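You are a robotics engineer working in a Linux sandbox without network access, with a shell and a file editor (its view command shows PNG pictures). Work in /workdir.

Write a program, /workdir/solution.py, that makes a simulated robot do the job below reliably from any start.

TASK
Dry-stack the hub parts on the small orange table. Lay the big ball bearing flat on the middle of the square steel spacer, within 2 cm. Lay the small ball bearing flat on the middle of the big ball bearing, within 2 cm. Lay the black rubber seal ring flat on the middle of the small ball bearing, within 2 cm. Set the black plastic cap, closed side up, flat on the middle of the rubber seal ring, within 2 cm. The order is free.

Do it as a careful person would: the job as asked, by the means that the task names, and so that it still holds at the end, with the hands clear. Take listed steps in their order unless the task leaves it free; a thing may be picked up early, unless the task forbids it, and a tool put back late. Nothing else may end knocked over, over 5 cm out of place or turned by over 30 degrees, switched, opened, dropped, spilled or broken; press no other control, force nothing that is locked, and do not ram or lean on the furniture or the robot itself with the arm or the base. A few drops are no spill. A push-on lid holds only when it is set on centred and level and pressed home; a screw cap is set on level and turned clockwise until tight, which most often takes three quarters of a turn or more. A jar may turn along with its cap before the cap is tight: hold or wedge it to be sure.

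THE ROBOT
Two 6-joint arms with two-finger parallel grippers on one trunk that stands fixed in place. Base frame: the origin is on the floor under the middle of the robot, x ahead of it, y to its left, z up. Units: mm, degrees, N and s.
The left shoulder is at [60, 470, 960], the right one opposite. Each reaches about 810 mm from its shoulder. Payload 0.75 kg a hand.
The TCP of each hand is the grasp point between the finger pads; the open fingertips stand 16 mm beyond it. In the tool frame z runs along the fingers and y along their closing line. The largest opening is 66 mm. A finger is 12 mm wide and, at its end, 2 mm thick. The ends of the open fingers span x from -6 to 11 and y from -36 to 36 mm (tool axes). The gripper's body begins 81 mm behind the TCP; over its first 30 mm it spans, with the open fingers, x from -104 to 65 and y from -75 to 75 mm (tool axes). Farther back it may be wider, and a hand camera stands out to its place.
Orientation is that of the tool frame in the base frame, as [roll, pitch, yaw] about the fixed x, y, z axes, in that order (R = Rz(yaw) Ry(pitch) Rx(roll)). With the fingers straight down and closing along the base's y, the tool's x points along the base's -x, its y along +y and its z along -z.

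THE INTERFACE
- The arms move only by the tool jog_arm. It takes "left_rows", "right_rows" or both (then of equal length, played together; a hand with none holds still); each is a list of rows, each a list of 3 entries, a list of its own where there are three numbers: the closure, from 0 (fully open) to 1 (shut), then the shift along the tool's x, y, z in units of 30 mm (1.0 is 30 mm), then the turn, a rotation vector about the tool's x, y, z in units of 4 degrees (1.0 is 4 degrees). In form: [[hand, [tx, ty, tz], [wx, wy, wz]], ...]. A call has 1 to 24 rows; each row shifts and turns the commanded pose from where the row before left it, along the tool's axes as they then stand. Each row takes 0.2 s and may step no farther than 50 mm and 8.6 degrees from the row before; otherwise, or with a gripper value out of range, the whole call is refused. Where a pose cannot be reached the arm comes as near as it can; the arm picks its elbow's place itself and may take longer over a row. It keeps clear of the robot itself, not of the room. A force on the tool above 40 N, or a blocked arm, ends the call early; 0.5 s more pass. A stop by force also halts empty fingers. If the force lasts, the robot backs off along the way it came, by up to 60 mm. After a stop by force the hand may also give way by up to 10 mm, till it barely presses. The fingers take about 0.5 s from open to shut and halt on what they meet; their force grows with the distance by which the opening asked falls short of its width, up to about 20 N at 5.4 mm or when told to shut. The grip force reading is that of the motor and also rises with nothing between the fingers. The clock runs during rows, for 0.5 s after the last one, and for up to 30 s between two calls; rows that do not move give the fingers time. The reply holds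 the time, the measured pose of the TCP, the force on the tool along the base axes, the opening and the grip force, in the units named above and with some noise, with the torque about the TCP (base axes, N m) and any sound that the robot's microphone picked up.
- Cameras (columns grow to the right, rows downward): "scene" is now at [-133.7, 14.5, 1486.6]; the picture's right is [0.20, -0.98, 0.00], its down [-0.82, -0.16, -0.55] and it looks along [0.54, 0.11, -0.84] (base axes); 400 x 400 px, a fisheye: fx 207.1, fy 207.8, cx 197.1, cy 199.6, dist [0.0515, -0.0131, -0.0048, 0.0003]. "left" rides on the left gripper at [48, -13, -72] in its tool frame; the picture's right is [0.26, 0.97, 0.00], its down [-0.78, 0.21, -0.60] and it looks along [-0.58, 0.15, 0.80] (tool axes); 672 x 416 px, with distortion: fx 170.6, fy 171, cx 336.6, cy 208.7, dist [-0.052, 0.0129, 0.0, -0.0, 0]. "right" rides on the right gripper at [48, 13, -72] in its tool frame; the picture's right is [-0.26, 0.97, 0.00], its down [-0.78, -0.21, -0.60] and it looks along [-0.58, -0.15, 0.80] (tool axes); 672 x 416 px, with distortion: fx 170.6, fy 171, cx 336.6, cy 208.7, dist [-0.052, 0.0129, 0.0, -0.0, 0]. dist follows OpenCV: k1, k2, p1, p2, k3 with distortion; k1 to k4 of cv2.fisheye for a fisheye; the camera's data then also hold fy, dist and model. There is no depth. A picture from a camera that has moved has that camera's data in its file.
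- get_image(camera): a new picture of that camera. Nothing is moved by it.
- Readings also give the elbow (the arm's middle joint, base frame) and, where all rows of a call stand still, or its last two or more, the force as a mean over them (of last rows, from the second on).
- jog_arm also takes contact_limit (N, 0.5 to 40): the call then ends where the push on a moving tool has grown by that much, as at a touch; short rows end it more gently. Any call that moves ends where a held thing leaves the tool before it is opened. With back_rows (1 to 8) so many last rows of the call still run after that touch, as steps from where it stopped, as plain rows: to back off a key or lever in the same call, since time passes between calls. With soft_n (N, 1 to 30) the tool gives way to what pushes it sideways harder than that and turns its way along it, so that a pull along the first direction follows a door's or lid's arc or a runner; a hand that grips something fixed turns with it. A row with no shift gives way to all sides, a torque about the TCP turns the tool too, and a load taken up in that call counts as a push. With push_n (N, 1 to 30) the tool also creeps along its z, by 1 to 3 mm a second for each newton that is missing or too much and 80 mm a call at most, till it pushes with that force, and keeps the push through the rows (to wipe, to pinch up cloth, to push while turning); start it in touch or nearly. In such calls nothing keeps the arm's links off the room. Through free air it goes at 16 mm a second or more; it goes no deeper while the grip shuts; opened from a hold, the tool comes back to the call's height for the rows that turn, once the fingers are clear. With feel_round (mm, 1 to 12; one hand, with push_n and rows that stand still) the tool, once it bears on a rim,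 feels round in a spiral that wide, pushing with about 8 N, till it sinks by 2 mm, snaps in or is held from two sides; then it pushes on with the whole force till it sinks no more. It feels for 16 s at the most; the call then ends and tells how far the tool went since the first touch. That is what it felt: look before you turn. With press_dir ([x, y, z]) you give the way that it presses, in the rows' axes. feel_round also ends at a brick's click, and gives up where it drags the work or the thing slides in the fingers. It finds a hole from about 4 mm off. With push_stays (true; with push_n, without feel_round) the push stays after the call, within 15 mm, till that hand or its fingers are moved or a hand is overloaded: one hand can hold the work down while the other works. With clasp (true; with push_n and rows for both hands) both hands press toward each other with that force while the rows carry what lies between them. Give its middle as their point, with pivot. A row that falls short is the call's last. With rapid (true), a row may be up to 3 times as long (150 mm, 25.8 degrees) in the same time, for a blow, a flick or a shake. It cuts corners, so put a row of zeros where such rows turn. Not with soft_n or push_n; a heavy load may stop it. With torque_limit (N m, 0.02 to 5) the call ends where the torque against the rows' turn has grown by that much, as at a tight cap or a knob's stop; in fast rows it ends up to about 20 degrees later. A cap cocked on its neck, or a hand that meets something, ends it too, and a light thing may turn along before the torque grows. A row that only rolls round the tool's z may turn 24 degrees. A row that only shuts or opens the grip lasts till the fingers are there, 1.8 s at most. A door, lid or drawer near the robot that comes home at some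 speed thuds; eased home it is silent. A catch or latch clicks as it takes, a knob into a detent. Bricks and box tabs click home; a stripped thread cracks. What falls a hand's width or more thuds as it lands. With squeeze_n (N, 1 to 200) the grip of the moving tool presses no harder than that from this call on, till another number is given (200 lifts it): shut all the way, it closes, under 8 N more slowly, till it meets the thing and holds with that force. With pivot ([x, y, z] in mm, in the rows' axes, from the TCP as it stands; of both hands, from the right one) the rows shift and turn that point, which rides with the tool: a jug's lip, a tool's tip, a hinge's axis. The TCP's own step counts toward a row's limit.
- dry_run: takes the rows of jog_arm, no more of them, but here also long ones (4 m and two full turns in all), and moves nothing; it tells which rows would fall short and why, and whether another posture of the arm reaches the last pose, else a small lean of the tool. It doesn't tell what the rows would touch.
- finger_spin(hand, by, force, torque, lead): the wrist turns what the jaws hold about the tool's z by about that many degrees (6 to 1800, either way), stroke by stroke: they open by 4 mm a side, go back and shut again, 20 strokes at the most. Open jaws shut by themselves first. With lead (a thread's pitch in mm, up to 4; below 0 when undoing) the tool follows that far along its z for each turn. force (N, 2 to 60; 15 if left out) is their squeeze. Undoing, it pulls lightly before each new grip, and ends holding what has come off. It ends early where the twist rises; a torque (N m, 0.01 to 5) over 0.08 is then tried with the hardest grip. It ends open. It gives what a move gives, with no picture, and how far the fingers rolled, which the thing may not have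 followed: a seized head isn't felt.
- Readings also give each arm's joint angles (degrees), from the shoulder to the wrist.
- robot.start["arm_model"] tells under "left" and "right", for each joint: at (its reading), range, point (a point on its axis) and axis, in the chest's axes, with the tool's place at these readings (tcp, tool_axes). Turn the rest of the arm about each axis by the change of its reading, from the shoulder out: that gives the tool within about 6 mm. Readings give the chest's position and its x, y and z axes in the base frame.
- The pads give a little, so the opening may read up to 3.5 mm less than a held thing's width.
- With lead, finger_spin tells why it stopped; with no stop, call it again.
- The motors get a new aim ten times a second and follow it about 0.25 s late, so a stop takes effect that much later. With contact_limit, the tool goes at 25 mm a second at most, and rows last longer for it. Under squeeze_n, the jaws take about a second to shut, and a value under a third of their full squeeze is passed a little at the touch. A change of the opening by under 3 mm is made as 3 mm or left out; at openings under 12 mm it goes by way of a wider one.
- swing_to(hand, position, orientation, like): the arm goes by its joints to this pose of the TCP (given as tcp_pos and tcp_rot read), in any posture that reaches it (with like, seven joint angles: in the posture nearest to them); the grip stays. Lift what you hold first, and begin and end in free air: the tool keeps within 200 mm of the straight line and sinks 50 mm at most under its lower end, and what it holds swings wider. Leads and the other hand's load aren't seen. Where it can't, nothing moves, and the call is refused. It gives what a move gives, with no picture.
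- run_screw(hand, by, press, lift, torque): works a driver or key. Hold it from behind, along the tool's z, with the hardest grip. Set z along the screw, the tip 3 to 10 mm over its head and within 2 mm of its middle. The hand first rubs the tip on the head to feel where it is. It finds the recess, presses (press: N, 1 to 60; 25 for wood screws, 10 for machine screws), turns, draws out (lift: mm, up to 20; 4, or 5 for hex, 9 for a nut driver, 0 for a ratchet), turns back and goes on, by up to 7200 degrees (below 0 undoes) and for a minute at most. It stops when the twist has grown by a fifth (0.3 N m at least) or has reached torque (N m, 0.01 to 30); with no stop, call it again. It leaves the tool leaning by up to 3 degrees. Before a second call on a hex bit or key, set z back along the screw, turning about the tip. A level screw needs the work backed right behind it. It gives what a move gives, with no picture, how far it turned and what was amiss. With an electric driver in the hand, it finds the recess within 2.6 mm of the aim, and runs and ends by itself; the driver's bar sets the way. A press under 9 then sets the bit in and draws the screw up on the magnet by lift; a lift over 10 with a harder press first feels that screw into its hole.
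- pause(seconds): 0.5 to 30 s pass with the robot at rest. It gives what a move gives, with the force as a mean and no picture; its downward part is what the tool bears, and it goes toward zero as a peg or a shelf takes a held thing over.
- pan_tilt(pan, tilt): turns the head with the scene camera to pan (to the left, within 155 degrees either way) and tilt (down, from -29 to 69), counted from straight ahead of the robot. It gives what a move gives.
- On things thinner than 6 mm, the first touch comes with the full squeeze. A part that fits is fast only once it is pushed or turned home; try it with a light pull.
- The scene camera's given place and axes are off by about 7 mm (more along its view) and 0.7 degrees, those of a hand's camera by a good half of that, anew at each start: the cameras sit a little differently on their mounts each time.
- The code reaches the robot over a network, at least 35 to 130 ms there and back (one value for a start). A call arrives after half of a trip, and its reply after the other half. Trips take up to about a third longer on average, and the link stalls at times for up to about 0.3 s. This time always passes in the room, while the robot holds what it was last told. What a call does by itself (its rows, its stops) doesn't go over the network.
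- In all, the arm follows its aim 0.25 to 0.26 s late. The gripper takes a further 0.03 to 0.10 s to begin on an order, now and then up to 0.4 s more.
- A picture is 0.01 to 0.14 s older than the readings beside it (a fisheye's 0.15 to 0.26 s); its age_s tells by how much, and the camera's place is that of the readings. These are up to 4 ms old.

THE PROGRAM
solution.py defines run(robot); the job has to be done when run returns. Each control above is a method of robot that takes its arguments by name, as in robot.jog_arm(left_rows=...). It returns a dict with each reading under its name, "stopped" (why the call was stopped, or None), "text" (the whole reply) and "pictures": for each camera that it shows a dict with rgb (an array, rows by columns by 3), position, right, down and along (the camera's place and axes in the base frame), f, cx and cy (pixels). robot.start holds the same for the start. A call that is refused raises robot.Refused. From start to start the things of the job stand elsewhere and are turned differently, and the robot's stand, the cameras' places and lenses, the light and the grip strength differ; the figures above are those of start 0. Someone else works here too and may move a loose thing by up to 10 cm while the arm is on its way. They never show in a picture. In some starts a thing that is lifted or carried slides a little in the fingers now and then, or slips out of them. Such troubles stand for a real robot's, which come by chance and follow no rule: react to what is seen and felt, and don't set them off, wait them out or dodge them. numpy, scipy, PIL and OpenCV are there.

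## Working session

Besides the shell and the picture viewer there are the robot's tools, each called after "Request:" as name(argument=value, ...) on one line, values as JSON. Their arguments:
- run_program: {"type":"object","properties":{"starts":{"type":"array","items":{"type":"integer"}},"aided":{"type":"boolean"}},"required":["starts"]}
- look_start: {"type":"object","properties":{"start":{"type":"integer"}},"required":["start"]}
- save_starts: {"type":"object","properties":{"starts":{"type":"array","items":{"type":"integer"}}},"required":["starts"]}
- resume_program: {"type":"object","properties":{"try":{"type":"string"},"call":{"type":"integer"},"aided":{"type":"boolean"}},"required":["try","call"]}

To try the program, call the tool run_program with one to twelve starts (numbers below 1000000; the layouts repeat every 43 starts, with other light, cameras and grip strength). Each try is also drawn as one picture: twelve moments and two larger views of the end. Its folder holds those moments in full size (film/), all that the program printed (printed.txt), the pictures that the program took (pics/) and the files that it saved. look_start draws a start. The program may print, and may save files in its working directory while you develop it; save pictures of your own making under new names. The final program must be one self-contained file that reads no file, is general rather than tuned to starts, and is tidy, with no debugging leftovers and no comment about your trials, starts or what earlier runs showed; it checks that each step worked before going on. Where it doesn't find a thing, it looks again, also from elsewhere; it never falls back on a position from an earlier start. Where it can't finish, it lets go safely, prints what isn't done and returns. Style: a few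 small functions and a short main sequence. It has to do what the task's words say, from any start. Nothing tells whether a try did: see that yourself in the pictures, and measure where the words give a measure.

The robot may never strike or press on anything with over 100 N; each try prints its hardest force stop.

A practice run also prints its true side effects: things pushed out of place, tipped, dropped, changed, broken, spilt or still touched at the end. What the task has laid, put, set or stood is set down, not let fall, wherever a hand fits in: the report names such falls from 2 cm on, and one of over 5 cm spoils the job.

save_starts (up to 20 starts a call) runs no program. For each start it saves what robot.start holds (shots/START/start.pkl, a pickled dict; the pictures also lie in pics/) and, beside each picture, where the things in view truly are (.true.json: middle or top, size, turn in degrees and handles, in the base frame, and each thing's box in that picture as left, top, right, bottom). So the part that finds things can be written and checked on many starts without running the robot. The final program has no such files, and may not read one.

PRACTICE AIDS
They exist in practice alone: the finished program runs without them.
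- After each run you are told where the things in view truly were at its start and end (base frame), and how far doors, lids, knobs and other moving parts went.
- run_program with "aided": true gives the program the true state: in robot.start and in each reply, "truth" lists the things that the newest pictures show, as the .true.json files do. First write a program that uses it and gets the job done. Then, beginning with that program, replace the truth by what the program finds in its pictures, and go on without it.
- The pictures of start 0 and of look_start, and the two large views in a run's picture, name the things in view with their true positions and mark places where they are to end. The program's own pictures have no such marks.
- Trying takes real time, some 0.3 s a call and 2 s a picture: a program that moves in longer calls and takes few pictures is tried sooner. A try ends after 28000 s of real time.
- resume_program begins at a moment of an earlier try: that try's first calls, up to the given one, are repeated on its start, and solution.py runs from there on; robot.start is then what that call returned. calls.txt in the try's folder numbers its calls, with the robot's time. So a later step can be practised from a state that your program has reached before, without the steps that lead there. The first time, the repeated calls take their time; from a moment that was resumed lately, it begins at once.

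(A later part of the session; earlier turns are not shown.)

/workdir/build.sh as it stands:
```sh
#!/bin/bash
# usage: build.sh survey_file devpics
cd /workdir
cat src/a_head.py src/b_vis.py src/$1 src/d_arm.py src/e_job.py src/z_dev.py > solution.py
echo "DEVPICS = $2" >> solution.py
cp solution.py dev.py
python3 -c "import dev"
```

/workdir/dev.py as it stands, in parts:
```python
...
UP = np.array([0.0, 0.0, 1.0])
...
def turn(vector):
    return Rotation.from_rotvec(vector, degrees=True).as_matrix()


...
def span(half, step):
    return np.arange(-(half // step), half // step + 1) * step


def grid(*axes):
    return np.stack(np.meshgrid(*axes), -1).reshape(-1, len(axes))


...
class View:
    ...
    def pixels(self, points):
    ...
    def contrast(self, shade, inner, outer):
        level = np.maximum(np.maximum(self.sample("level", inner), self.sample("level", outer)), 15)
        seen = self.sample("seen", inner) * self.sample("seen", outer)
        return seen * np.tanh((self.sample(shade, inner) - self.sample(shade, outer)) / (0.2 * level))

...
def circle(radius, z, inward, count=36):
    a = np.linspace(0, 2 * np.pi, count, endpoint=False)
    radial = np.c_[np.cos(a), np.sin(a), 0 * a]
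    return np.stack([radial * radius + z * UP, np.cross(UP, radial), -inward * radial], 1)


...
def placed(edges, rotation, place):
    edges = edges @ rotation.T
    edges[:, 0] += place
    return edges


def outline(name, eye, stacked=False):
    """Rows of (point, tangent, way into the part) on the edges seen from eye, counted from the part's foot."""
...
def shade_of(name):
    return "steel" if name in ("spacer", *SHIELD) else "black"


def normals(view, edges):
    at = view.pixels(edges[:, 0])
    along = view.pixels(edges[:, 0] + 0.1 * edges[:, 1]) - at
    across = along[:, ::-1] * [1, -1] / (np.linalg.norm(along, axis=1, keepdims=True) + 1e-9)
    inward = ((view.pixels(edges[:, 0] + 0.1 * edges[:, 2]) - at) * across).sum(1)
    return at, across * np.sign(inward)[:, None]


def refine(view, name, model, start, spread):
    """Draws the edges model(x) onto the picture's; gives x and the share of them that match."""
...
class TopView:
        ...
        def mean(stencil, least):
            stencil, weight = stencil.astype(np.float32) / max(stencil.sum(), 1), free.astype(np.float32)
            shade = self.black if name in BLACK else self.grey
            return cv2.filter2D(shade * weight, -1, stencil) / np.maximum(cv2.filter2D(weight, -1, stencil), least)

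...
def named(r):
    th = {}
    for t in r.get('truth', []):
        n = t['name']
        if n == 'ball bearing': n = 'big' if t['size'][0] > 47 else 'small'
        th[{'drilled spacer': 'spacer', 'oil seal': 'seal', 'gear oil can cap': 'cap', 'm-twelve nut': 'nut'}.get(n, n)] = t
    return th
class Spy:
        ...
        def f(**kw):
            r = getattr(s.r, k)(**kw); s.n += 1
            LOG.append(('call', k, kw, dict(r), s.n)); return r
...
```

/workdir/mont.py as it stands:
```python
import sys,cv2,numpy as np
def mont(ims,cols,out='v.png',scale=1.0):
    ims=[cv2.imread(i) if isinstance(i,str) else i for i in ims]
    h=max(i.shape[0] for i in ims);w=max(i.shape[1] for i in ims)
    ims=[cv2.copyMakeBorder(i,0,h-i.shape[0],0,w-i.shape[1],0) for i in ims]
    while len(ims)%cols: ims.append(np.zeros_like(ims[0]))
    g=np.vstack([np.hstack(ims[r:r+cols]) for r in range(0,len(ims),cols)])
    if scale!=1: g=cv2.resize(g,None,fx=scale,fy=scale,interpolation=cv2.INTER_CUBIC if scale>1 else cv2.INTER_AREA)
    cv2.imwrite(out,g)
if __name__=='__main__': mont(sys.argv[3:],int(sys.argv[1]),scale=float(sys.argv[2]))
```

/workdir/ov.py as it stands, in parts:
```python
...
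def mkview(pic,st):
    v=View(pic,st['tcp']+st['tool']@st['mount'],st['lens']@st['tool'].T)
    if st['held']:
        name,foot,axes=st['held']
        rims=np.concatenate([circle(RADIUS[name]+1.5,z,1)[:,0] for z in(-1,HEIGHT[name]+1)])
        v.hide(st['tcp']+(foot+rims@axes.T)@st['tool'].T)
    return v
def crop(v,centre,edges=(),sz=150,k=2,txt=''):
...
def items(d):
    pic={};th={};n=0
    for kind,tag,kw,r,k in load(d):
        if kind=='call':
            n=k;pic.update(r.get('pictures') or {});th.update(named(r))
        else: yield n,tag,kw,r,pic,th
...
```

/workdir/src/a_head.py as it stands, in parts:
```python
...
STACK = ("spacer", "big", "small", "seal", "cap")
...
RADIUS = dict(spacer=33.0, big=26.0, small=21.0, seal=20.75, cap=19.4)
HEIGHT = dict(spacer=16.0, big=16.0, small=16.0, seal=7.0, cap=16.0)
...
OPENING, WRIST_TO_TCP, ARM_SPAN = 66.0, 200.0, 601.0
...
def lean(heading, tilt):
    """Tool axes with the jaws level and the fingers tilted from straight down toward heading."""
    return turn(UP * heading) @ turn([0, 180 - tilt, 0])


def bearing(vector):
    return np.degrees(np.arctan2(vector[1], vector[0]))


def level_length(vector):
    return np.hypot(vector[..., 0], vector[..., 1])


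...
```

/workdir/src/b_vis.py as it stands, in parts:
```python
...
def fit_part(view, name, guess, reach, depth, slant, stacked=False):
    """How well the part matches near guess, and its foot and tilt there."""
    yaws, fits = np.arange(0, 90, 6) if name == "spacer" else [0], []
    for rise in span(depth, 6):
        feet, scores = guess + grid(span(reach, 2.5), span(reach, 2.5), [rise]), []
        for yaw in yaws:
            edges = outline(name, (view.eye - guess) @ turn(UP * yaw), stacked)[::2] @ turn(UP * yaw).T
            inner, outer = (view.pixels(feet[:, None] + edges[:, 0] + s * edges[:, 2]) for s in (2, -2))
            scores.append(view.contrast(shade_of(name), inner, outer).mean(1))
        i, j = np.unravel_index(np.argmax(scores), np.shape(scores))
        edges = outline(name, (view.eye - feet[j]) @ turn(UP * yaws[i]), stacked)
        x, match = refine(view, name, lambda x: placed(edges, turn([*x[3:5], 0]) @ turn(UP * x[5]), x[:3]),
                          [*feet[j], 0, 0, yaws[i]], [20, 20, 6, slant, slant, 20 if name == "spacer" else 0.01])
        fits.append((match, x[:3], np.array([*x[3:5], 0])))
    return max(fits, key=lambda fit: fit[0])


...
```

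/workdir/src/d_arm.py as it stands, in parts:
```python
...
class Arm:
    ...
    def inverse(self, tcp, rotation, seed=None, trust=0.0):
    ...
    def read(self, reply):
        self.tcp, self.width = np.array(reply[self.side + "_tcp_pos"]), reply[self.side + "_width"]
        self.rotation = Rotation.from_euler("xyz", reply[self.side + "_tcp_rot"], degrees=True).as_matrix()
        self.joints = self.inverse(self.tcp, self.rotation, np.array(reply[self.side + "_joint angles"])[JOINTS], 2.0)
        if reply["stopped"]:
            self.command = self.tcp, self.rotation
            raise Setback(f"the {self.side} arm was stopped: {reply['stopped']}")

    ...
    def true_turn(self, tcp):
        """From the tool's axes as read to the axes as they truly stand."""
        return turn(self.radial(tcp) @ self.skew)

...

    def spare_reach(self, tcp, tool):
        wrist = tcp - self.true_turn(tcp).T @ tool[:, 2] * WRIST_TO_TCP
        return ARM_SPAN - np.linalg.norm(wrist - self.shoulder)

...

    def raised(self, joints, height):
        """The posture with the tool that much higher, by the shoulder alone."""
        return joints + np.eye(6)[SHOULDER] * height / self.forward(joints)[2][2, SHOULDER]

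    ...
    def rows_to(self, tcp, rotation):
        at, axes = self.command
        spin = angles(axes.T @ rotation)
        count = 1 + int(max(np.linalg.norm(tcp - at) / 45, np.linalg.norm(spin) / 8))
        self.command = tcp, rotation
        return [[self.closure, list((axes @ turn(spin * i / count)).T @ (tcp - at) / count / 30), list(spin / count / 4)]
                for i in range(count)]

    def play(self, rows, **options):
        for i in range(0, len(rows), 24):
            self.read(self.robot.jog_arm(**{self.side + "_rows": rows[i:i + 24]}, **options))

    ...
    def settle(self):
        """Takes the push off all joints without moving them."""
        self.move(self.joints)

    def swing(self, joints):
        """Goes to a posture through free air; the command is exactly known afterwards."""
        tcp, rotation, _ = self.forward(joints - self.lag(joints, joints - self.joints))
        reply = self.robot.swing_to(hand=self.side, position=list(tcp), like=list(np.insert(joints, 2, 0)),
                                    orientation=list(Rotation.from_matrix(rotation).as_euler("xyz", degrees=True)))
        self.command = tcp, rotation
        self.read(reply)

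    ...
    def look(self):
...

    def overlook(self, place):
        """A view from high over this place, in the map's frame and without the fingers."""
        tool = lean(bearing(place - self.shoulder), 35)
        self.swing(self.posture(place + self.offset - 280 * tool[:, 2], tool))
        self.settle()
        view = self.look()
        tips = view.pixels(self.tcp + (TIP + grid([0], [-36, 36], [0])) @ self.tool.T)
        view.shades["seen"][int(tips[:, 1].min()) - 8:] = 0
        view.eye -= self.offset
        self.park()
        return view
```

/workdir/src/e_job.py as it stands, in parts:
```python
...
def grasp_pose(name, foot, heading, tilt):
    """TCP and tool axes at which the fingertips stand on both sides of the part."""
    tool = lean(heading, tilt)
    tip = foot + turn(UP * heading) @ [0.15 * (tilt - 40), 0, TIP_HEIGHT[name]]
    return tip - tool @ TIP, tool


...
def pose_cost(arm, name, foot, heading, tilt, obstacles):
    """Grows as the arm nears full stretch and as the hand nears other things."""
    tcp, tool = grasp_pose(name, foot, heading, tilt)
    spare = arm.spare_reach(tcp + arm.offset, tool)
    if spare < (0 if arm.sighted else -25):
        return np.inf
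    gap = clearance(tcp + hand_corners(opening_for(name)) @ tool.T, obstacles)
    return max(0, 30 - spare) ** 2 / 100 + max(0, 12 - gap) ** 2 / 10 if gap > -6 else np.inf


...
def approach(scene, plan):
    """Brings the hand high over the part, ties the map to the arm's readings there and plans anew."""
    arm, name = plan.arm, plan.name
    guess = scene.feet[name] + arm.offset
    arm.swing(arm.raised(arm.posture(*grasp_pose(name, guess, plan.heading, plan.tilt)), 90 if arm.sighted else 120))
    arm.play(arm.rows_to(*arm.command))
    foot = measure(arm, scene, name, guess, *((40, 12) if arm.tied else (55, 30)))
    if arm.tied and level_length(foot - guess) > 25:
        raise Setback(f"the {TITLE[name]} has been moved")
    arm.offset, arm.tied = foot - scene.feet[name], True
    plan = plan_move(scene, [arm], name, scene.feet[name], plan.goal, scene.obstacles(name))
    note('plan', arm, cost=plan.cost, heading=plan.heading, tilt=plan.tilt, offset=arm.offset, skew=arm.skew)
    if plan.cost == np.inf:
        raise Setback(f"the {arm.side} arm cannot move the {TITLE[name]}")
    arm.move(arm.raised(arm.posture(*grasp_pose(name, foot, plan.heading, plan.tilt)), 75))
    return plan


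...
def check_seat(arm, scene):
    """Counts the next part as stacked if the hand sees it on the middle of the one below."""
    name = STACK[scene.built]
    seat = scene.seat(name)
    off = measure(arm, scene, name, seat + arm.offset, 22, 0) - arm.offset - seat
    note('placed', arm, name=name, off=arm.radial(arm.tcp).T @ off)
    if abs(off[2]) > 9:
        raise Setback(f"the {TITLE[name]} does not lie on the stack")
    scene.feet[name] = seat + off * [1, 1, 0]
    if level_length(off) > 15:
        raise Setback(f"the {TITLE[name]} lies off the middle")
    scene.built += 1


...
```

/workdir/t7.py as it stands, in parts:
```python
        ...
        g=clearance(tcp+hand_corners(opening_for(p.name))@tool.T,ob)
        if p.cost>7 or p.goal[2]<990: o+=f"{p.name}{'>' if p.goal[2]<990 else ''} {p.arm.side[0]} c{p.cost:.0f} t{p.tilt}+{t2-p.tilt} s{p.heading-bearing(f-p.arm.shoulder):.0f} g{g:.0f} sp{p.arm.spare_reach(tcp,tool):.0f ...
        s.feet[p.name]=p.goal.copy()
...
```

```bash
cd /workdir && cat > rep.py <<'E'
import pickle,sys,glob,numpy as np
from dev import named,Rotation
np.set_printoptions(precision=1,suppress=True,linewidth=220)
def load(d): return pickle.load(open(d+'/log.pkl','rb'))
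def show(d,lo=0,hi=1e9,skip=('lower','slide','aim','down','lifted')):
    th={};clock=0;n=0
    print('=====',d)
    for kind,tag,kw,r,k in load(d):
        if kind=='call':
            n=k;clock=r.get('clock',clock)
            new=named(r)
            if lo<=n<=hi:
                for a,t in new.items():
                    if a in th and a in('spacer','big','small','seal','cap','nut') and np.linalg.norm(np.array(t['centre'])-th[a]['centre'])>2.9 and '-t' in sys.argv: print(f'      truth {a} {t["centre"]} tilt {t.get("tilt")}')
                if r.get('stopped') or 'sound' in r: print('   STOP',k,tag,r.get('stopped'),r.get('sound'))
            th.update(new)
        elif (tag not in skip or '-a' in sys.argv) and lo<=n<=hi:
            if tag=='map': print(n,'map',f"h{kw['height']:.0f} b{kw['built']}",' '.join(f'{a[:3]}{v.round().astype(int)}' for a,v in kw['feet'].items()),'cl',[np.round(c).astype(int).tolist() for c in kw['clutter']]);continue
            print(n,f'{clock:.0f}s',tag,r.get('side','-')[0],' '.join(f'{a}={v:.2f}' if isinstance(v,float) else f'{a}={v}' for a,v in kw.items()))
if __name__=='__main__':
    a=[x for x in sys.argv[1:] if x[0]!='-']
    for d in sorted(glob.glob('runs/'+a[0])): show(d,*map(int,a[1:]))
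E
python3 rep.py 009_start56 0 56; python3 rep.py 009_start69 55 85;  python3 rep.py 009_start79 95 112
```

```text
===== runs/009_start56
6 map h992 b1 spa[458  80 992] cap[416 174 992] big[588 -30 992] sma[630  66 992] sea[446 -98 992] cl [[358, 137, 1003, 14]]
6 4s choose r name=big cost=4.61 goal=[ 458.    80.  1007.6]
9 10s measure r name=big guess=[588.  -30.  991.6] foot=[579.7 -23.3 989.5] tilt=[-0.   1.1  0. ] match=0.89
9 10s plan r cost=4.76 heading=39.79 tilt=46 offset=[-5.6  6.8 -1.9] skew=[-0.7 -0.8  0. ]
13 15s measure r name=big guess=[582.4 -23.2 989.7] foot=[581.3 -23.7 988.3] tilt=[ 0.3 -0.6  0. ] match=0.89
17 21s grip r width=49.80
20 26s measure r name=spacer guess=[450.8  86.1 988.3] foot=[456.3  84.5 986.3] tilt=[ 0.1 -0.7  0. ] match=0.93
22 28s measure r name=spacer guess=[456.3  84.5 986.3] foot=[456.3  84.5 986.2] tilt=[ 0.2 -0.6  0. ] match=0.92
26 34s set r err=[0.4 0.8 0.1] width=49.80 tilt=46
29 38s measure r name=big guess=[ 456.3   84.5 1002.2] foot=[ 456.    85.  1003.3] tilt=[ 0.  -0.4  0. ] match=0.86
29 38s placed r name=big off=[0.  0.9 1.1]
33 map h992 b2 spa[458  80 992] cap[418 174 992] sma[638  70 992] sea[448 -98 992] big[ 457   81 1008] cl [[360, 137, 1003, 15]]
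33 43s choose l name=small cost=5.09 goal=[ 457.3   80.5 1023.6]
36 47s measure l name=small guess=[638.   70.  991.6] foot=[625.1  71.1 991.4] tilt=[0.1 0.5 0. ] match=0.12
36 47s setback l why=the small bearing is not where it was width=65.90
40 map h992 b2 spa[458  80 992] cap[414 174 992] sea[446 -98 992] big[ 457   81 1008] sma[634  70 992] cl [[358, 139, 1003, 15]]
40 53s choose l name=small cost=7.00 goal=[ 457.3   80.5 1023.6]
43 58s measure l name=small guess=[634.   70.  991.6] foot=[637.1  62.4 968. ] tilt=[-0.2  0.1  0. ] match=0.18
43 58s setback l why=the small bearing is not where it was width=65.90
46 map h992 b2 spa[458  80 992] cap[414 174 992] sea[446 -98 992] big[ 457   81 1008] sma[634  68 992] cl [[358, 139, 1003, 15]]
46 62s choose l name=small cost=7.10 goal=[ 457.3   80.5 1023.6]
49 66s measure l name=small guess=[634.   68.  991.6] foot=[625.   10.5 973.8] tilt=[-0.1 -0.1  0. ] match=0.08
49 66s setback l why=the small bearing is not where it was width=65.90
53 map h992 b2 spa[458  80 992] cap[416 174 992] sea[448 -98 992] big[ 457   81 1008] sma[638  70 992] cl [[358, 139, 1003, 14]]
53 72s choose l name=small cost=7.33 goal=[ 457.3   80.5 1023.6]
56 76s measure l name=small guess=[638.   70.  991.6] foot=[ 621.4   77.3 1021.9] tilt=[ 0.2 -0.8  0. ] match=0.05
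56 76s setback l why=the small bearing is not where it was width=65.90
===== runs/009_start69
55 88s measure r name=big guess=[436.  116.  996.9] foot=[438.8 109.3 985.1] tilt=[0.3 0.5 0. ] match=0.10
55 88s setback r why=the big bearing is not where it was width=66.00
59 map h997 b1 spa[612 -62 997] cap[486 -22 997] sma[384 -48 997] sea[610  52 997] big[440 112 997] cl []
59 93s choose r name=big cost=10.90 goal=[ 612.   -62.  1012.9]
62 98s measure r name=big guess=[440.  112.  996.9] foot=[ 384.9  159.8 1003.1] tilt=[-0.1 -0.4  0. ] match=0.07
62 98s setback r why=the big bearing is not where it was width=66.00
66 map h997 b1 spa[610 -60 997] cap[486 -20 997] sma[384 -44 997] sea[612  54 997] big[440 114 997] cl []
66 104s choose r name=big cost=11.00 goal=[ 610.   -60.  1012.9]
69 110s measure r name=big guess=[440.  114.  996.9] foot=[442.7 107.  996.9] tilt=[-0.1  0.2  0. ] match=0.08
69 110s setback r why=the big bearing is not where it was width=66.00
72 map h997 b1 spa[606 -58 997] cap[482 -18 997] sma[382 -42 997] sea[606  56 997] big[438 116 997] cl []
72 114s choose r name=big cost=12.97 goal=[ 606.   -58.  1012.9]
75 120s measure r name=big guess=[438.  116.  996.9] foot=[ 434.1  155.3 1015. ] tilt=[ 0.1 -0.4  0. ] match=0.06
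75 120s setback r why=the big bearing is not where it was width=66.00
79 map h997 b1 spa[612 -62 997] cap[486 -22 997] sma[384 -48 997] sea[610  52 997] big[440 112 997] cl []
79 126s choose r name=big cost=12.90 goal=[ 612.   -62.  1012.9]
82 132s measure r name=big guess=[440.  112.  996.9] foot=[ 385.1  160.5 1002.3] tilt=[-0.2 -0.1  0. ] match=0.06
82 132s setback r why=the big bearing is not where it was width=66.00
85 map h997 b1 spa[612 -60 997] cap[486 -20 997] sma[386 -44 997] sea[610  54 997] big[440 114 997] cl []
85 136s choose r name=big cost=13.00 goal=[ 612.   -60.  1012.9]
===== runs/009_start79
95 126s measure r name=cap guess=[ 622.   -70.  1013.8] foot=[ 674.9 -114.4  996. ] tilt=[-0.1 -0.1  0. ] match=0.12
95 126s setback r why=the cap is not where it was width=66.00
98 map h1014 b4 spa[ 538   52 1014] big[ 538   51 1030] sma[ 538   51 1046] sea[ 538   49 1062] cap[ 624  -72 1014] cl [[681, -139, 1025, 15]]
98 130s choose r name=cap cost=9.07 goal=[ 538.4   49.3 1068.8]
101 134s measure r name=cap guess=[ 624.   -72.  1013.8] foot=[ 653.3 -124.4 1001.8] tilt=[0.1 0.2 0. ] match=0.13
101 134s setback r why=the cap is not where it was width=66.00
105 map h1014 b4 spa[ 538   52 1014] big[ 538   51 1030] sma[ 538   51 1046] sea[ 538   49 1062] cap[ 628  -72 1014] cl [[685, -137, 1025, 20]]
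105 140s choose r name=cap cost=9.26 goal=[ 538.4   49.3 1068.8]
108 143s measure r name=cap guess=[ 628.   -72.  1013.8] foot=[ 577.3  -13.4 1032.3] tilt=[0.1 0.1 0. ] match=0.09
108 143s setback r why=the cap is not where it was width=66.00
112 map h1014 b4 spa[ 538   52 1014] big[ 538   51 1030] sma[ 538   51 1046] sea[ 538   49 1062] cap[ 624  -70 1014] cl [[684, -137, 1025, 16]]
112 149s choose r name=cap cost=9.54 goal=[ 538.4   49.3 1068.8]
```

```bash
cd /workdir && cat > full.py <<'E'
# full.py run:call ... -> whole hand pictures at these measure notes, with guess (magenta) and fit (green)
from ov import *
ims=[]
for a in sys.argv[1:]:
    d,c=a.split(':')
    for n,tag,kw,st,pic,th in items(glob.glob('runs/'+d)[0]):
        if tag=='measure' and n==int(c):
            v=mkview(pic[st['side']],st);im=v.data['rgb'][...,::-1].copy()
            for f,col in((kw['guess'],(255,0,255)),(kw['foot'],(0,255,0))):
                for q in v.pixels(circle(RADIUS[kw['name']],HEIGHT[kw['name']],1,24)[:,0]+f): cv2.circle(im,tuple(q.round().astype(int)),1,col,-1)
            im=im[::-1,::-1][60:,100:-100].copy();cv2.putText(im,f"{a} {kw['name']} {kw['match']:.2f}",(2,14),0,.5,(255,255,255));ims.append(im)
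mont(ims,3)
E
python3 full.py 009_start56:36 009_start56:43 009_start69:55 009_start69:62 009_start79:95 009_start79:101; python3 rep.py 009_start85 0 200 | cut -c1-200 | grep -B3 -A2 setback | head -40; python3 rep.py 009_start57 0 200 | cut -c1-200 | grep -B2 -A5 setback
```

```text
7 map h994 b1 spa[626   0 994] cap[512 -52 994] big[452  66 994] sma[440 -82 994] sea[528  16 994] cl [[724, -135, 1005, 14]]
7 8s choose l name=big cost=8.68 goal=[ 626.    0. 1010.]
10 15s measure l name=big guess=[452.  66. 994.] foot=[487.9  50.6 992.9] tilt=[2.9 1.9 0. ] match=0.30
10 15s setback l why=the big bearing is not where it was width=66.00
13 map h994 b1 spa[628   4 994] cap[510 -50 994] sma[438 -80 994] sea[526  18 994] big[448  70 994] cl [[717, -131, 1005, 14]]
13 20s choose l name=big cost=9.99 goal=[ 628.    4. 1010.]
--
106 149s measure l name=cap guess=[513.6 -51.4 979.5] foot=[512.8 -51.1 980.5] tilt=[0.3 0.6 0. ] match=0.75
110 155s grip l width=38.70
113 160s measure l name=seal guess=[ 629.4    5.4 1028.5] foot=[ 622.7    2.9 1024.5] tilt=[-0.4 -0.6  0. ] match=0.32
113 160s setback l why=the seal ring is not where it was width=38.70
125 map h994 b3 spa[628   4 994] big[ 628    3 1010] sma[ 627    4 1026] cap[510 -54 994] cl [[719, -135, 1005, 14]]
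127 map h994 b3 spa[628   4 994] big[ 628    3 1010] sma[ 627    4 1026] cap[512 -52 994] cl [[724, -133, 1005, 13]]
127 183s setback l why=it found no way there; nothing moved width=66.00
129 map h994 b3 spa[628   4 994] big[ 628    3 1010] sma[ 627    4 1026] cap[508 -50 994] cl [[717, -131, 1005, 14]]
131 map h994 b3 spa[628   4 994] big[ 628    3 1010] sma[ 627    4 1026] cap[510 -54 994] cl [[719, -135, 1005, 14]]
131 187s setback l why=it found no way there; nothing moved width=66.00
133 map h994 b3 spa[628   4 994] big[ 628    3 1010] sma[ 627    4 1026] cap[512 -52 994] cl [[722, -133, 1005, 13]]
135 map h994 b3 spa[628   4 994] big[ 628    3 1010] sma[ 627    4 1026] cap[508 -50 994] cl [[719, -131, 1005, 14]]
135 192s setback l why=it found no way there; nothing moved width=66.00
137 map h994 b3 spa[628   4 994] big[ 628    3 1010] sma[ 627    4 1026] cap[510 -54 994] cl [[717, -139, 1005, 15]]
139 map h994 b3 spa[628   4 994] big[ 628    3 1010] sma[ 627    4 1026] cap[512 -52 994] cl [[724, -133, 1005, 13]]
139 197s setback l why=it found no way there; nothing moved width=66.00
141 map h994 b3 spa[628   4 994] big[ 628    3 1010] sma[ 627    4 1026] cap[510 -50 994] cl [[719, -131, 1005, 14]]
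143 map h994 b3 spa[628   4 994] big[ 628    3 1010] sma[ 627    4 1026] cap[510 -54 994] cl [[719, -135, 1005, 13]]
143 201s setback l why=it found no way there; nothing moved width=66.00
145 map h994 b3 spa[628   4 994] big[ 628    3 1010] sma[ 627    4 1026] cap[512 -52 994] cl [[724, -133, 1005, 13]]
147 map h994 b3 spa[628   4 994] big[ 628    3 1010] sma[ 627    4 1026] cap[508 -50 994] cl [[718, -131, 1005, 14]]
147 206s setback l why=it found no way there; nothing moved width=66.00
149 map h994 b3 spa[628   4 994] big[ 628    3 1010] sma[ 627    4 1026] cap[510 -54 994] cl [[717, -135, 1005, 16]]
151 map h994 b3 spa[628   4 994] big[ 628    3 1010] sma[ 627    4 1026] cap[512 -52 994] cl [[722, -135, 1005, 15]]
151 211s setback l why=it found no way there; nothing moved width=66.00
153 map h994 b3 spa[628   4 994] big[ 628    3 1010] sma[ 627    4 1026] cap[508 -50 994] cl [[717, -131, 1005, 14]]
155 map h994 b3 spa[628   4 994] big[ 628    3 1010] sma[ 627    4 1026] cap[510 -54 994] cl [[717, -135, 1005, 15]]
155 215s setback l why=it found no way there; nothing moved width=66.00
157 map h994 b3 spa[628   4 994] big[ 628    3 1010] sma[ 627    4 1026] cap[512 -52 994] cl [[726, -135, 1005, 14]]
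159 map h994 b3 spa[628   4 994] big[ 628    3 1010] sma[ 627    4 1026] cap[508 -50 994] cl [[715, -131, 1005, 16]]
159 220s setback l why=it found no way there; nothing moved width=66.00
161 map h994 b3 spa[628   4 994] big[ 628    3 1010] sma[ 627    4 1026] cap[510 -54 994] cl [[717, -137, 1005, 15]]
163 map h994 b3 spa[628   4 994] big[ 628    3 1010] sma[ 627    4 1026] cap[512 -52 994] cl [[724, -135, 1005, 14]]
92 114s choose r name=cap cost=9.78 goal=[ 559.5   57.5 1054.4]
95 119s measure r name=cap guess=[560.  -54.  999.4] foot=[592.8 -57.9 969. ] tilt=[ 0.1 -0.5  0. ] match=0.38
95 119s setback r why=the cap is not where it was width=65.90
98 map h999 b4 spa[558  60 999] big[ 559   58 1015] sma[ 559   58 1031] sea[ 559   57 1047] cap[558 -54 999] cl [[622, -41, 1010, 13]]
98 123s choose l name=cap cost=11.07 goal=[ 559.5   57.5 1054.4]
101 128s measure l name=cap guess=[570.6 -48.6 988.9] foot=[575.2 -44.6 985.2] tilt=[ 0.4 -0.1  0. ] match=0.92
101 128s plan l cost=10.81 heading=-31.46 tilt=54 offset=[ 17.1   9.2 -14.2] skew=[2.8 1.3 0. ]
105 132s measure l name=cap guess=[575.1 -44.8 985.2] foot=[577.9 -46.6 983.5] tilt=[0.2 0.2 0. ] match=0.82
```

View /workdir/v.png

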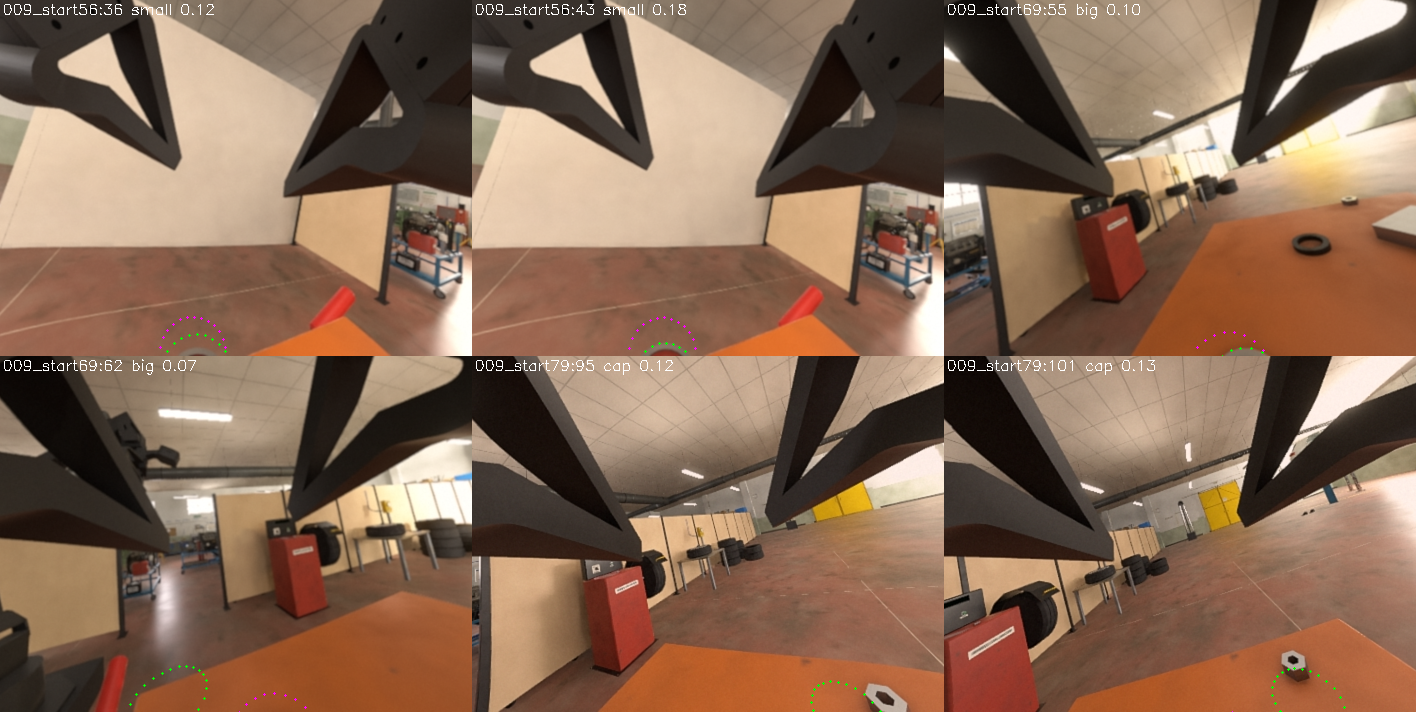

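```bash
cd /workdir && cat > zoom.py <<'E'
from ov import *
ims=[]
for a in sys.argv[1:]:
    d,c=a.split(':')
    for n,tag,kw,st,pic,th in items(glob.glob('runs/'+d)[0]):
        if tag=='measure' and n in map(int,c.split(',')):
            v=mkview(pic[st['side']],st);nm=kw['name'];stk=nm=='cap' and kw['guess'][2]-st['offset'][2]>1030
            e=[placed(outline(nm,v.eye-kw['foot'],stk),turn(kw['tilt']),kw['foot'])] if nm!='spacer' else []
            ims+=[crop(v,kw['guess']+UP*10,(),sz=170,k=2,txt=f"{d[-7:]} {n} {nm} {kw['match']:.2f}"),crop(v,kw['guess']+UP*10,e,sz=170,k=2)]
mont(ims,4)
E
python3 zoom.py 009_start85:113,106 009_start57:95 009_start58:0; python3 - <<'E'
import pickle,glob,numpy as np
from dev import *
import collections
M=collections.defaultdict(list)
for d in sorted(glob.glob('runs/009*')):
    for kind,tag,kw,r,k in pickle.load(open(d+'/log.pkl','rb')):
        if tag=='measure' and kw['match']>.2:
            t=np.degrees(np.arccos(-r['tool'][2,2]));M[kw['name'],bool(r['held'])].append((round(t),round(kw['match'],2)))
for k,v in M.items(): print(k,sorted([(a,float(b)) for a,b in v],key=lambda x:x[1])[:7],len(v))
E
```

```text
('big', False) [(60, 0.24), (60, 0.25), (60, 0.26), (67, 0.3), (58, 0.59), (55, 0.69), (68, 0.83)] 34
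('spacer', True) [(33, 0.64), (33, 0.66), (63, 0.69), (40, 0.7), (40, 0.79), (66, 0.82), (40, 0.84)] 17
('small', False) [(60, 0.24), (58, 0.61), (58, 0.76), (53, 0.87), (67, 0.87), (57, 0.88), (52, 0.9)] 22
('big', True) [(51, 0.82), (51, 0.84), (32, 0.88), (51, 0.89), (51, 0.89), (32, 0.89), (61, 0.9)] 14
('seal', False) [(43, 0.77), (67, 0.77), (56, 0.78), (63, 0.8), (52, 0.81), (34, 0.84), (55, 0.86)] 22
('small', True) [(65, 0.75), (65, 0.81), (51, 0.89), (61, 0.9), (51, 0.91), (32, 0.91), (32, 0.91)] 12
('cap', False) [(65, 0.38), (63, 0.74), (57, 0.75), (58, 0.77), (49, 0.79), (49, 0.79), (65, 0.81)] 18
('seal', True) [(67, 0.32), (50, 0.64), (50, 0.65), (58, 0.75), (58, 0.77), (63, 0.78), (60, 0.78)] 9
```

View /workdir/v.png

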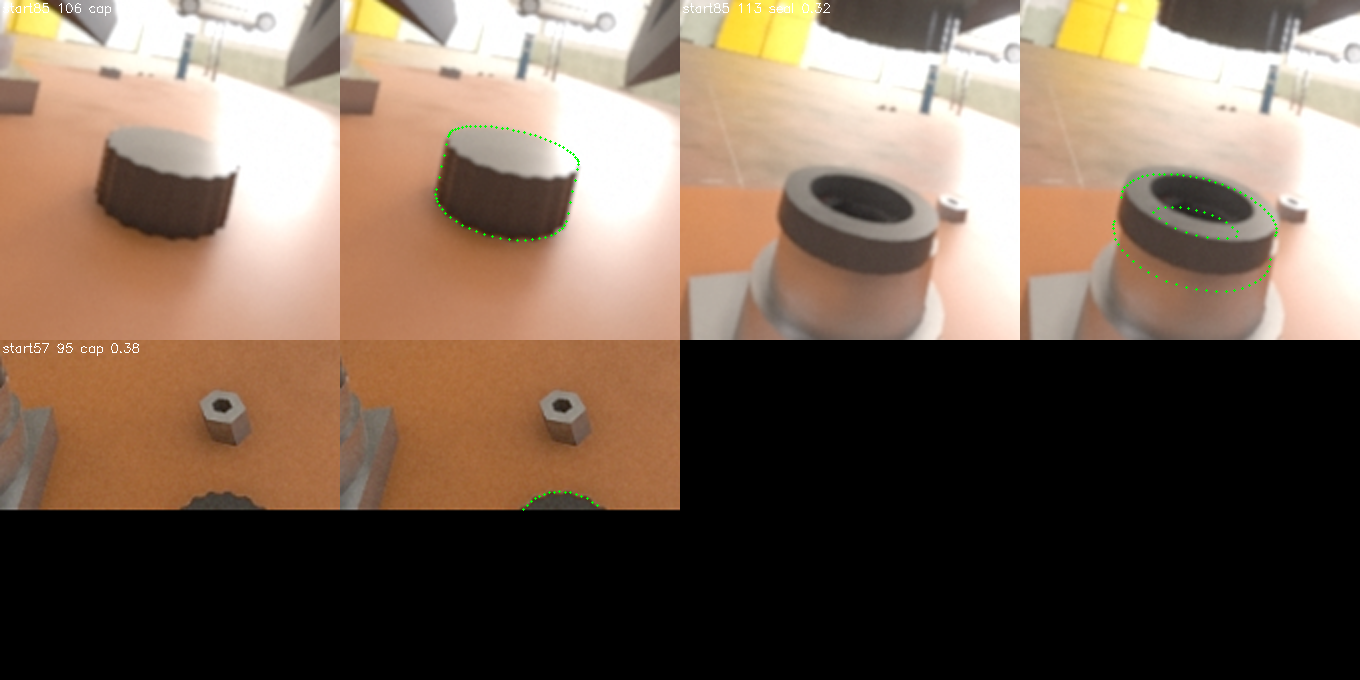

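```bash
cd /workdir && cat > t21.py <<'E'
from ov import *
import dev,time
def fit2(view,name,guess,reach,depth,slant,stacked=False,PR=2.0,DZ=6):
    yaws, fits = np.arange(0, 90, 6) if name == "spacer" else [0], []
    probe = PR * view.data["f"] / np.linalg.norm(view.eye - guess)
    for rise in span(depth, DZ):
        feet, scores = guess + grid(span(reach, 2.5), span(reach, 2.5), [rise]), []
        for yaw in yaws:
            edges = outline(name, (view.eye - guess) @ turn(UP * yaw), stacked)[::2] @ turn(UP * yaw).T
            at, across = view.pixels(feet[:, None] + edges[:, 0]), probe * normals(view, placed(edges, np.eye(3), guess))[1]
            scores.append(view.contrast(shade_of(name), at + across, at - across).mean(1))
        i, j = np.unravel_index(np.argmax(scores), np.shape(scores))
        edges = outline(name, (view.eye - feet[j]) @ turn(UP * yaws[i]), stacked)
        x, match = refine(view, name, lambda x: placed(edges, turn([*x[3:5], 0]) @ turn(UP * x[5]), x[:3]),
                          [*feet[j], 0, 0, yaws[i]], [20, 20, 6, slant, slant, 20 if name == "spacer" else 0.01])
        fits.append((match, x[:3], np.array([*x[3:5], 0])))
    return max(fits, key=lambda fit: fit[0])
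F={'old':fit_part,'px2':fit2,'px1.5':lambda *a:fit2(*a,PR=1.5),'px1.5z4':lambda *a:fit2(*a,PR=1.5,DZ=4)}
rng=np.random.default_rng(0);res={k:[] for k in F}
for d in sorted(glob.glob('runs/00[89]*')):
    for n,tag,kw,st,pic,th in items(d):
        if tag!='measure' or kw['match']<.3 or kw['name']=='spacer': continue
        t=np.degrees(np.arccos(-st['tool'][2,2]))
        if t<48 and rng.random()>.15: continue
        v=mkview(pic[st['side']],st);nm=kw['name'];stk=nm=='cap' and th['cap']['centre'][2]>1030
        if v.pixels(kw['foot'][None])[0,1]<25: continue
        g=kw['foot']+rng.uniform(-1,1,3)*[12,12,6]
        R={k:f(v,nm,g,20,6,1.5,stk) for k,f in F.items()};best=max(R.values(),key=lambda r:r[0])
        for k,r in R.items(): res[k].append((r[0],np.linalg.norm(r[1]-best[1])))
        if any(r[0]<.55 or np.linalg.norm(r[1]-best[1])>3 for r in R.values()): print(d[5:],n,nm,f't{t:.0f}',{k:(round(float(r[0]),2),round(float(np.linalg.norm(r[1]-best[1])),1)) for k,r in R.items()})
for k,v in res.items(): v=np.array(v);print(k,len(v),(v[:,0]<.55).sum(),(v[:,1]>3).sum(),v[:,0].mean().round(3))
E
time python3 t21.py
```

```text
008_start3 124 cap t52 {'old': (0.57, 2.4), 'px2': (0.59, 0.0), 'px1.5': (0.57, 2.4), 'px1.5z4': (0.58, 3.9)}
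009_start85 113 seal t67 {'old': (0.29, 2.7), 'px2': (0.36, 10.4), 'px1.5': (0.36, 10.4), 'px1.5z4': (0.63, 0.0)}
old 187 1 0 0.861
px2 187 1 1 0.862
px1.5 187 1 1 0.862
px1.5z4 187 0 1 0.864
real	0m26.382s
user	0m25.527s
sys	0m0.425s
```

```bash
cd /workdir && python3 - <<'E'
p='/workdir/src/b_vis.py';s=open(p).read()
a=s.index('    for rise in span(depth, 6):');b=s.index('        i, j = np.unravel')
s=s[:a]+'''    probe = 1.8 * view.data["f"] / np.linalg.norm(view.eye - guess)
    for rise in span(depth, np.clip(0.07 * (view.eye - guess)[2], 2.5, 6)):
        feet, scores = guess + grid(span(reach, 2.5), span(reach, 2.5), [rise]), []
        for yaw in yaws:
            edges = outline(name, (view.eye - guess) @ turn(UP * yaw), stacked)[::2] @ turn(UP * yaw).T
            at, across = view.pixels(feet[:, None] + edges[:, 0]), probe * normals(view, placed(edges, np.eye(3), guess))[1]
            scores.append(view.contrast(shade_of(name), at + across, at - across).mean(1))
'''+s[b:]
s=s.replace("key=lambda fit: fit[0])","key=lambda fit: fit[0] - np.linalg.norm(fit[1] - guess) / 500)")
open(p,'w').write(s)

p='/workdir/src/d_arm.py';s=open(p).read()
a=s.index('    def spare_reach');b=s.index('    def raised')
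s=s[:a]+'''    def wrist(self, tcp, tool):
        return tcp - self.true_turn(tcp).T @ tool[:, 2] * WRIST_TO_TCP - self.shoulder

    def posture(self, tcp, tool):
        """Joint angles for this pose, drawn in where it is out of reach."""
        wrist = self.wrist(tcp, tool)
        tcp = tcp + wrist * [1, 1, 0] * min(0, np.sqrt(ARM_SPAN ** 2 - wrist[2] ** 2) / level_length(wrist) - 1)
        return self.inverse(tcp, self.true_turn(tcp).T @ tool)

'''+s[b:]
a=s.index('    def overlook');b=s.index('        view = self.look()\n        tips')
s=s[:a]+'''    def face(self, place, heading, tilt, distance):
        """Swings to where the camera has this place of the map in clear view beside the fingers."""
        tool = lean(heading, tilt)
        self.swing(self.posture(place + self.offset - tool @ [35, 0, distance], tool))
        self.play(self.rows_to(*self.command))

    def overlook(self, place):
        """A view from high over this place, in the map's frame and without the fingers."""
        self.face(place, bearing(place - self.shoulder), 40, 240)
'''+s[b:]
open(p,'w').write(s)

p='/workdir/src/e_job.py';s=open(p).read()
s=s.replace("spare = arm.spare_reach(tcp + arm.offset, tool)","spare = ARM_SPAN - np.linalg.norm(arm.wrist(tcp + arm.offset, tool))")
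s=s.replace('''    arm.swing(arm.raised(arm.posture(*grasp_pose(name, guess, plan.heading, plan.tilt)), 90 if arm.sighted else 120))
    arm.play(arm.rows_to(*arm.command))
''','''    arm.face(scene.feet[name], plan.heading, min(plan.tilt, 46), 125)
''')
s=s.replace('''    name = STACK[scene.built]
    seat = scene.seat(name) + arm.offset
    arm.swing(arm.raised(arm.posture(*grasp_pose(name, seat, bearing(seat - arm.shoulder), 44)), 60))
    arm.settle()
''','''    seat = scene.seat(STACK[scene.built])
    arm.face(seat, bearing(seat - arm.shoulder), 46, 90)
''')
open(p,'w').write(s)
E
sed -i 's/p.arm.spare_reach(\(\*grasp_pose(p.name,p.goal,bearing(p.goal-p.arm.shoulder),t2)\))/ARM_SPAN-np.linalg.norm(p.arm.wrist(\1))/; s/p.arm.spare_reach(tcp,tool)/ARM_SPAN-np.linalg.norm(p.arm.wrist(tcp,tool))/' t7.py
./build.sh c_scene.py False && sed -i "s/^F={.*/F={'new':fit_part}/" t21.py && python3 t21.py && python3 t7.py 42 21 && python3 rep.py 009_start64 -a | grep -E 'choose|plan|lower|aim|slide|down|set ' | cut -c1-130 | head -40
```

```text
new 187 0 0 0.864
42 small r c7 t54+4 s0 g41 sp198/24 | seal l c9 t54+8 s0 g20 sp91/21 | cap r c8 t54+6 s0 g63 sp134/22 |  0s
21 seal> l c13 t40+0 s30 g10 sp26/212 |  2s
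6 5s choose l name=seal cost=14.44 goal=[ 352.   104.  1001.2]
9 10s plan l cost=10.19 heading=-17.85 tilt=36 offset=[ 29.9   0.  -17.6] skew=[ 0.2 -1.7  0. ]
13 15s aim l miss=4.07
15 16s aim l miss=1.20
17 19s lower l depth=0 dz=-0.34
18 20s lower l depth=4 dz=-0.34
19 22s down l err=[ 0.2 -1.  -0.4]
25 35s lower l depth=-8 dz=8.40
26 36s lower l depth=-4 dz=2.60
27 37s lower l depth=0 dz=0.60
28 38s lower l depth=4 dz=0.20
36 48s choose l name=big cost=2.80 goal=[ 464.    60.  1017.2]
39 52s plan l cost=2.80 heading=-58.28 tilt=28 offset=[ 26.6   1.3 -18.9] skew=[-0.5 -1.8  0. ]
43 56s aim l miss=0.49
46 60s down l err=[-0.5  0.3  1.9]
50 66s slide l match=0.86 slide=[ 0.1 -0.3 -0.9]
52 68s slide l match=0.87 slide=[ 0.1 -0.4 -0.9]
52 68s aim l miss=1.21
54 71s lower l depth=0 dz=1.01
55 72s lower l depth=4 dz=0.41
56 73s set l err=[ 1.6 -0.5  0.5] width=49.60 tilt=28
63 81s choose l name=small cost=2.80 goal=[ 464.9   58.8 1033.2]
66 84s plan l cost=2.80 heading=-62.91 tilt=28 offset=[ 25.1   0.1 -17.9] skew=[-0.6 -2.1  0. ]
70 88s aim l miss=0.81
73 92s down l err=[ 0.  -0.   0.8]
77 98s slide l match=0.90 slide=[-0.8 -0.2  0.5]
79 99s slide l match=0.88 slide=[-0.7 -0.2  0.4]
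79 99s aim l miss=0.61
81 102s lower l depth=0 dz=4.33
82 103s lower l depth=4 dz=2.73
83 104s lower l depth=8 dz=0.53
84 106s lower l depth=12 dz=0.63
85 107s set l err=[ 0.8 -0.1  0.3] width=39.80 tilt=28
92 115s choose l name=seal cost=3.00 goal=[ 466.3   57.6 1049.2]
95 119s plan l cost=2.84 heading=-51.16 tilt=28 offset=[ 23.    1.  -19.6] skew=[-0.6 -2.3  0. ]
99 122s aim l miss=0.76
101 126s lower l depth=0 dz=0.77
102 127s lower l depth=4 dz=-0.33
103 128s down l err=[-0.1 -0.4 -0.5]
107 135s slide l match=0.77 slide=[-0.2 -0.2 -0.1]
```

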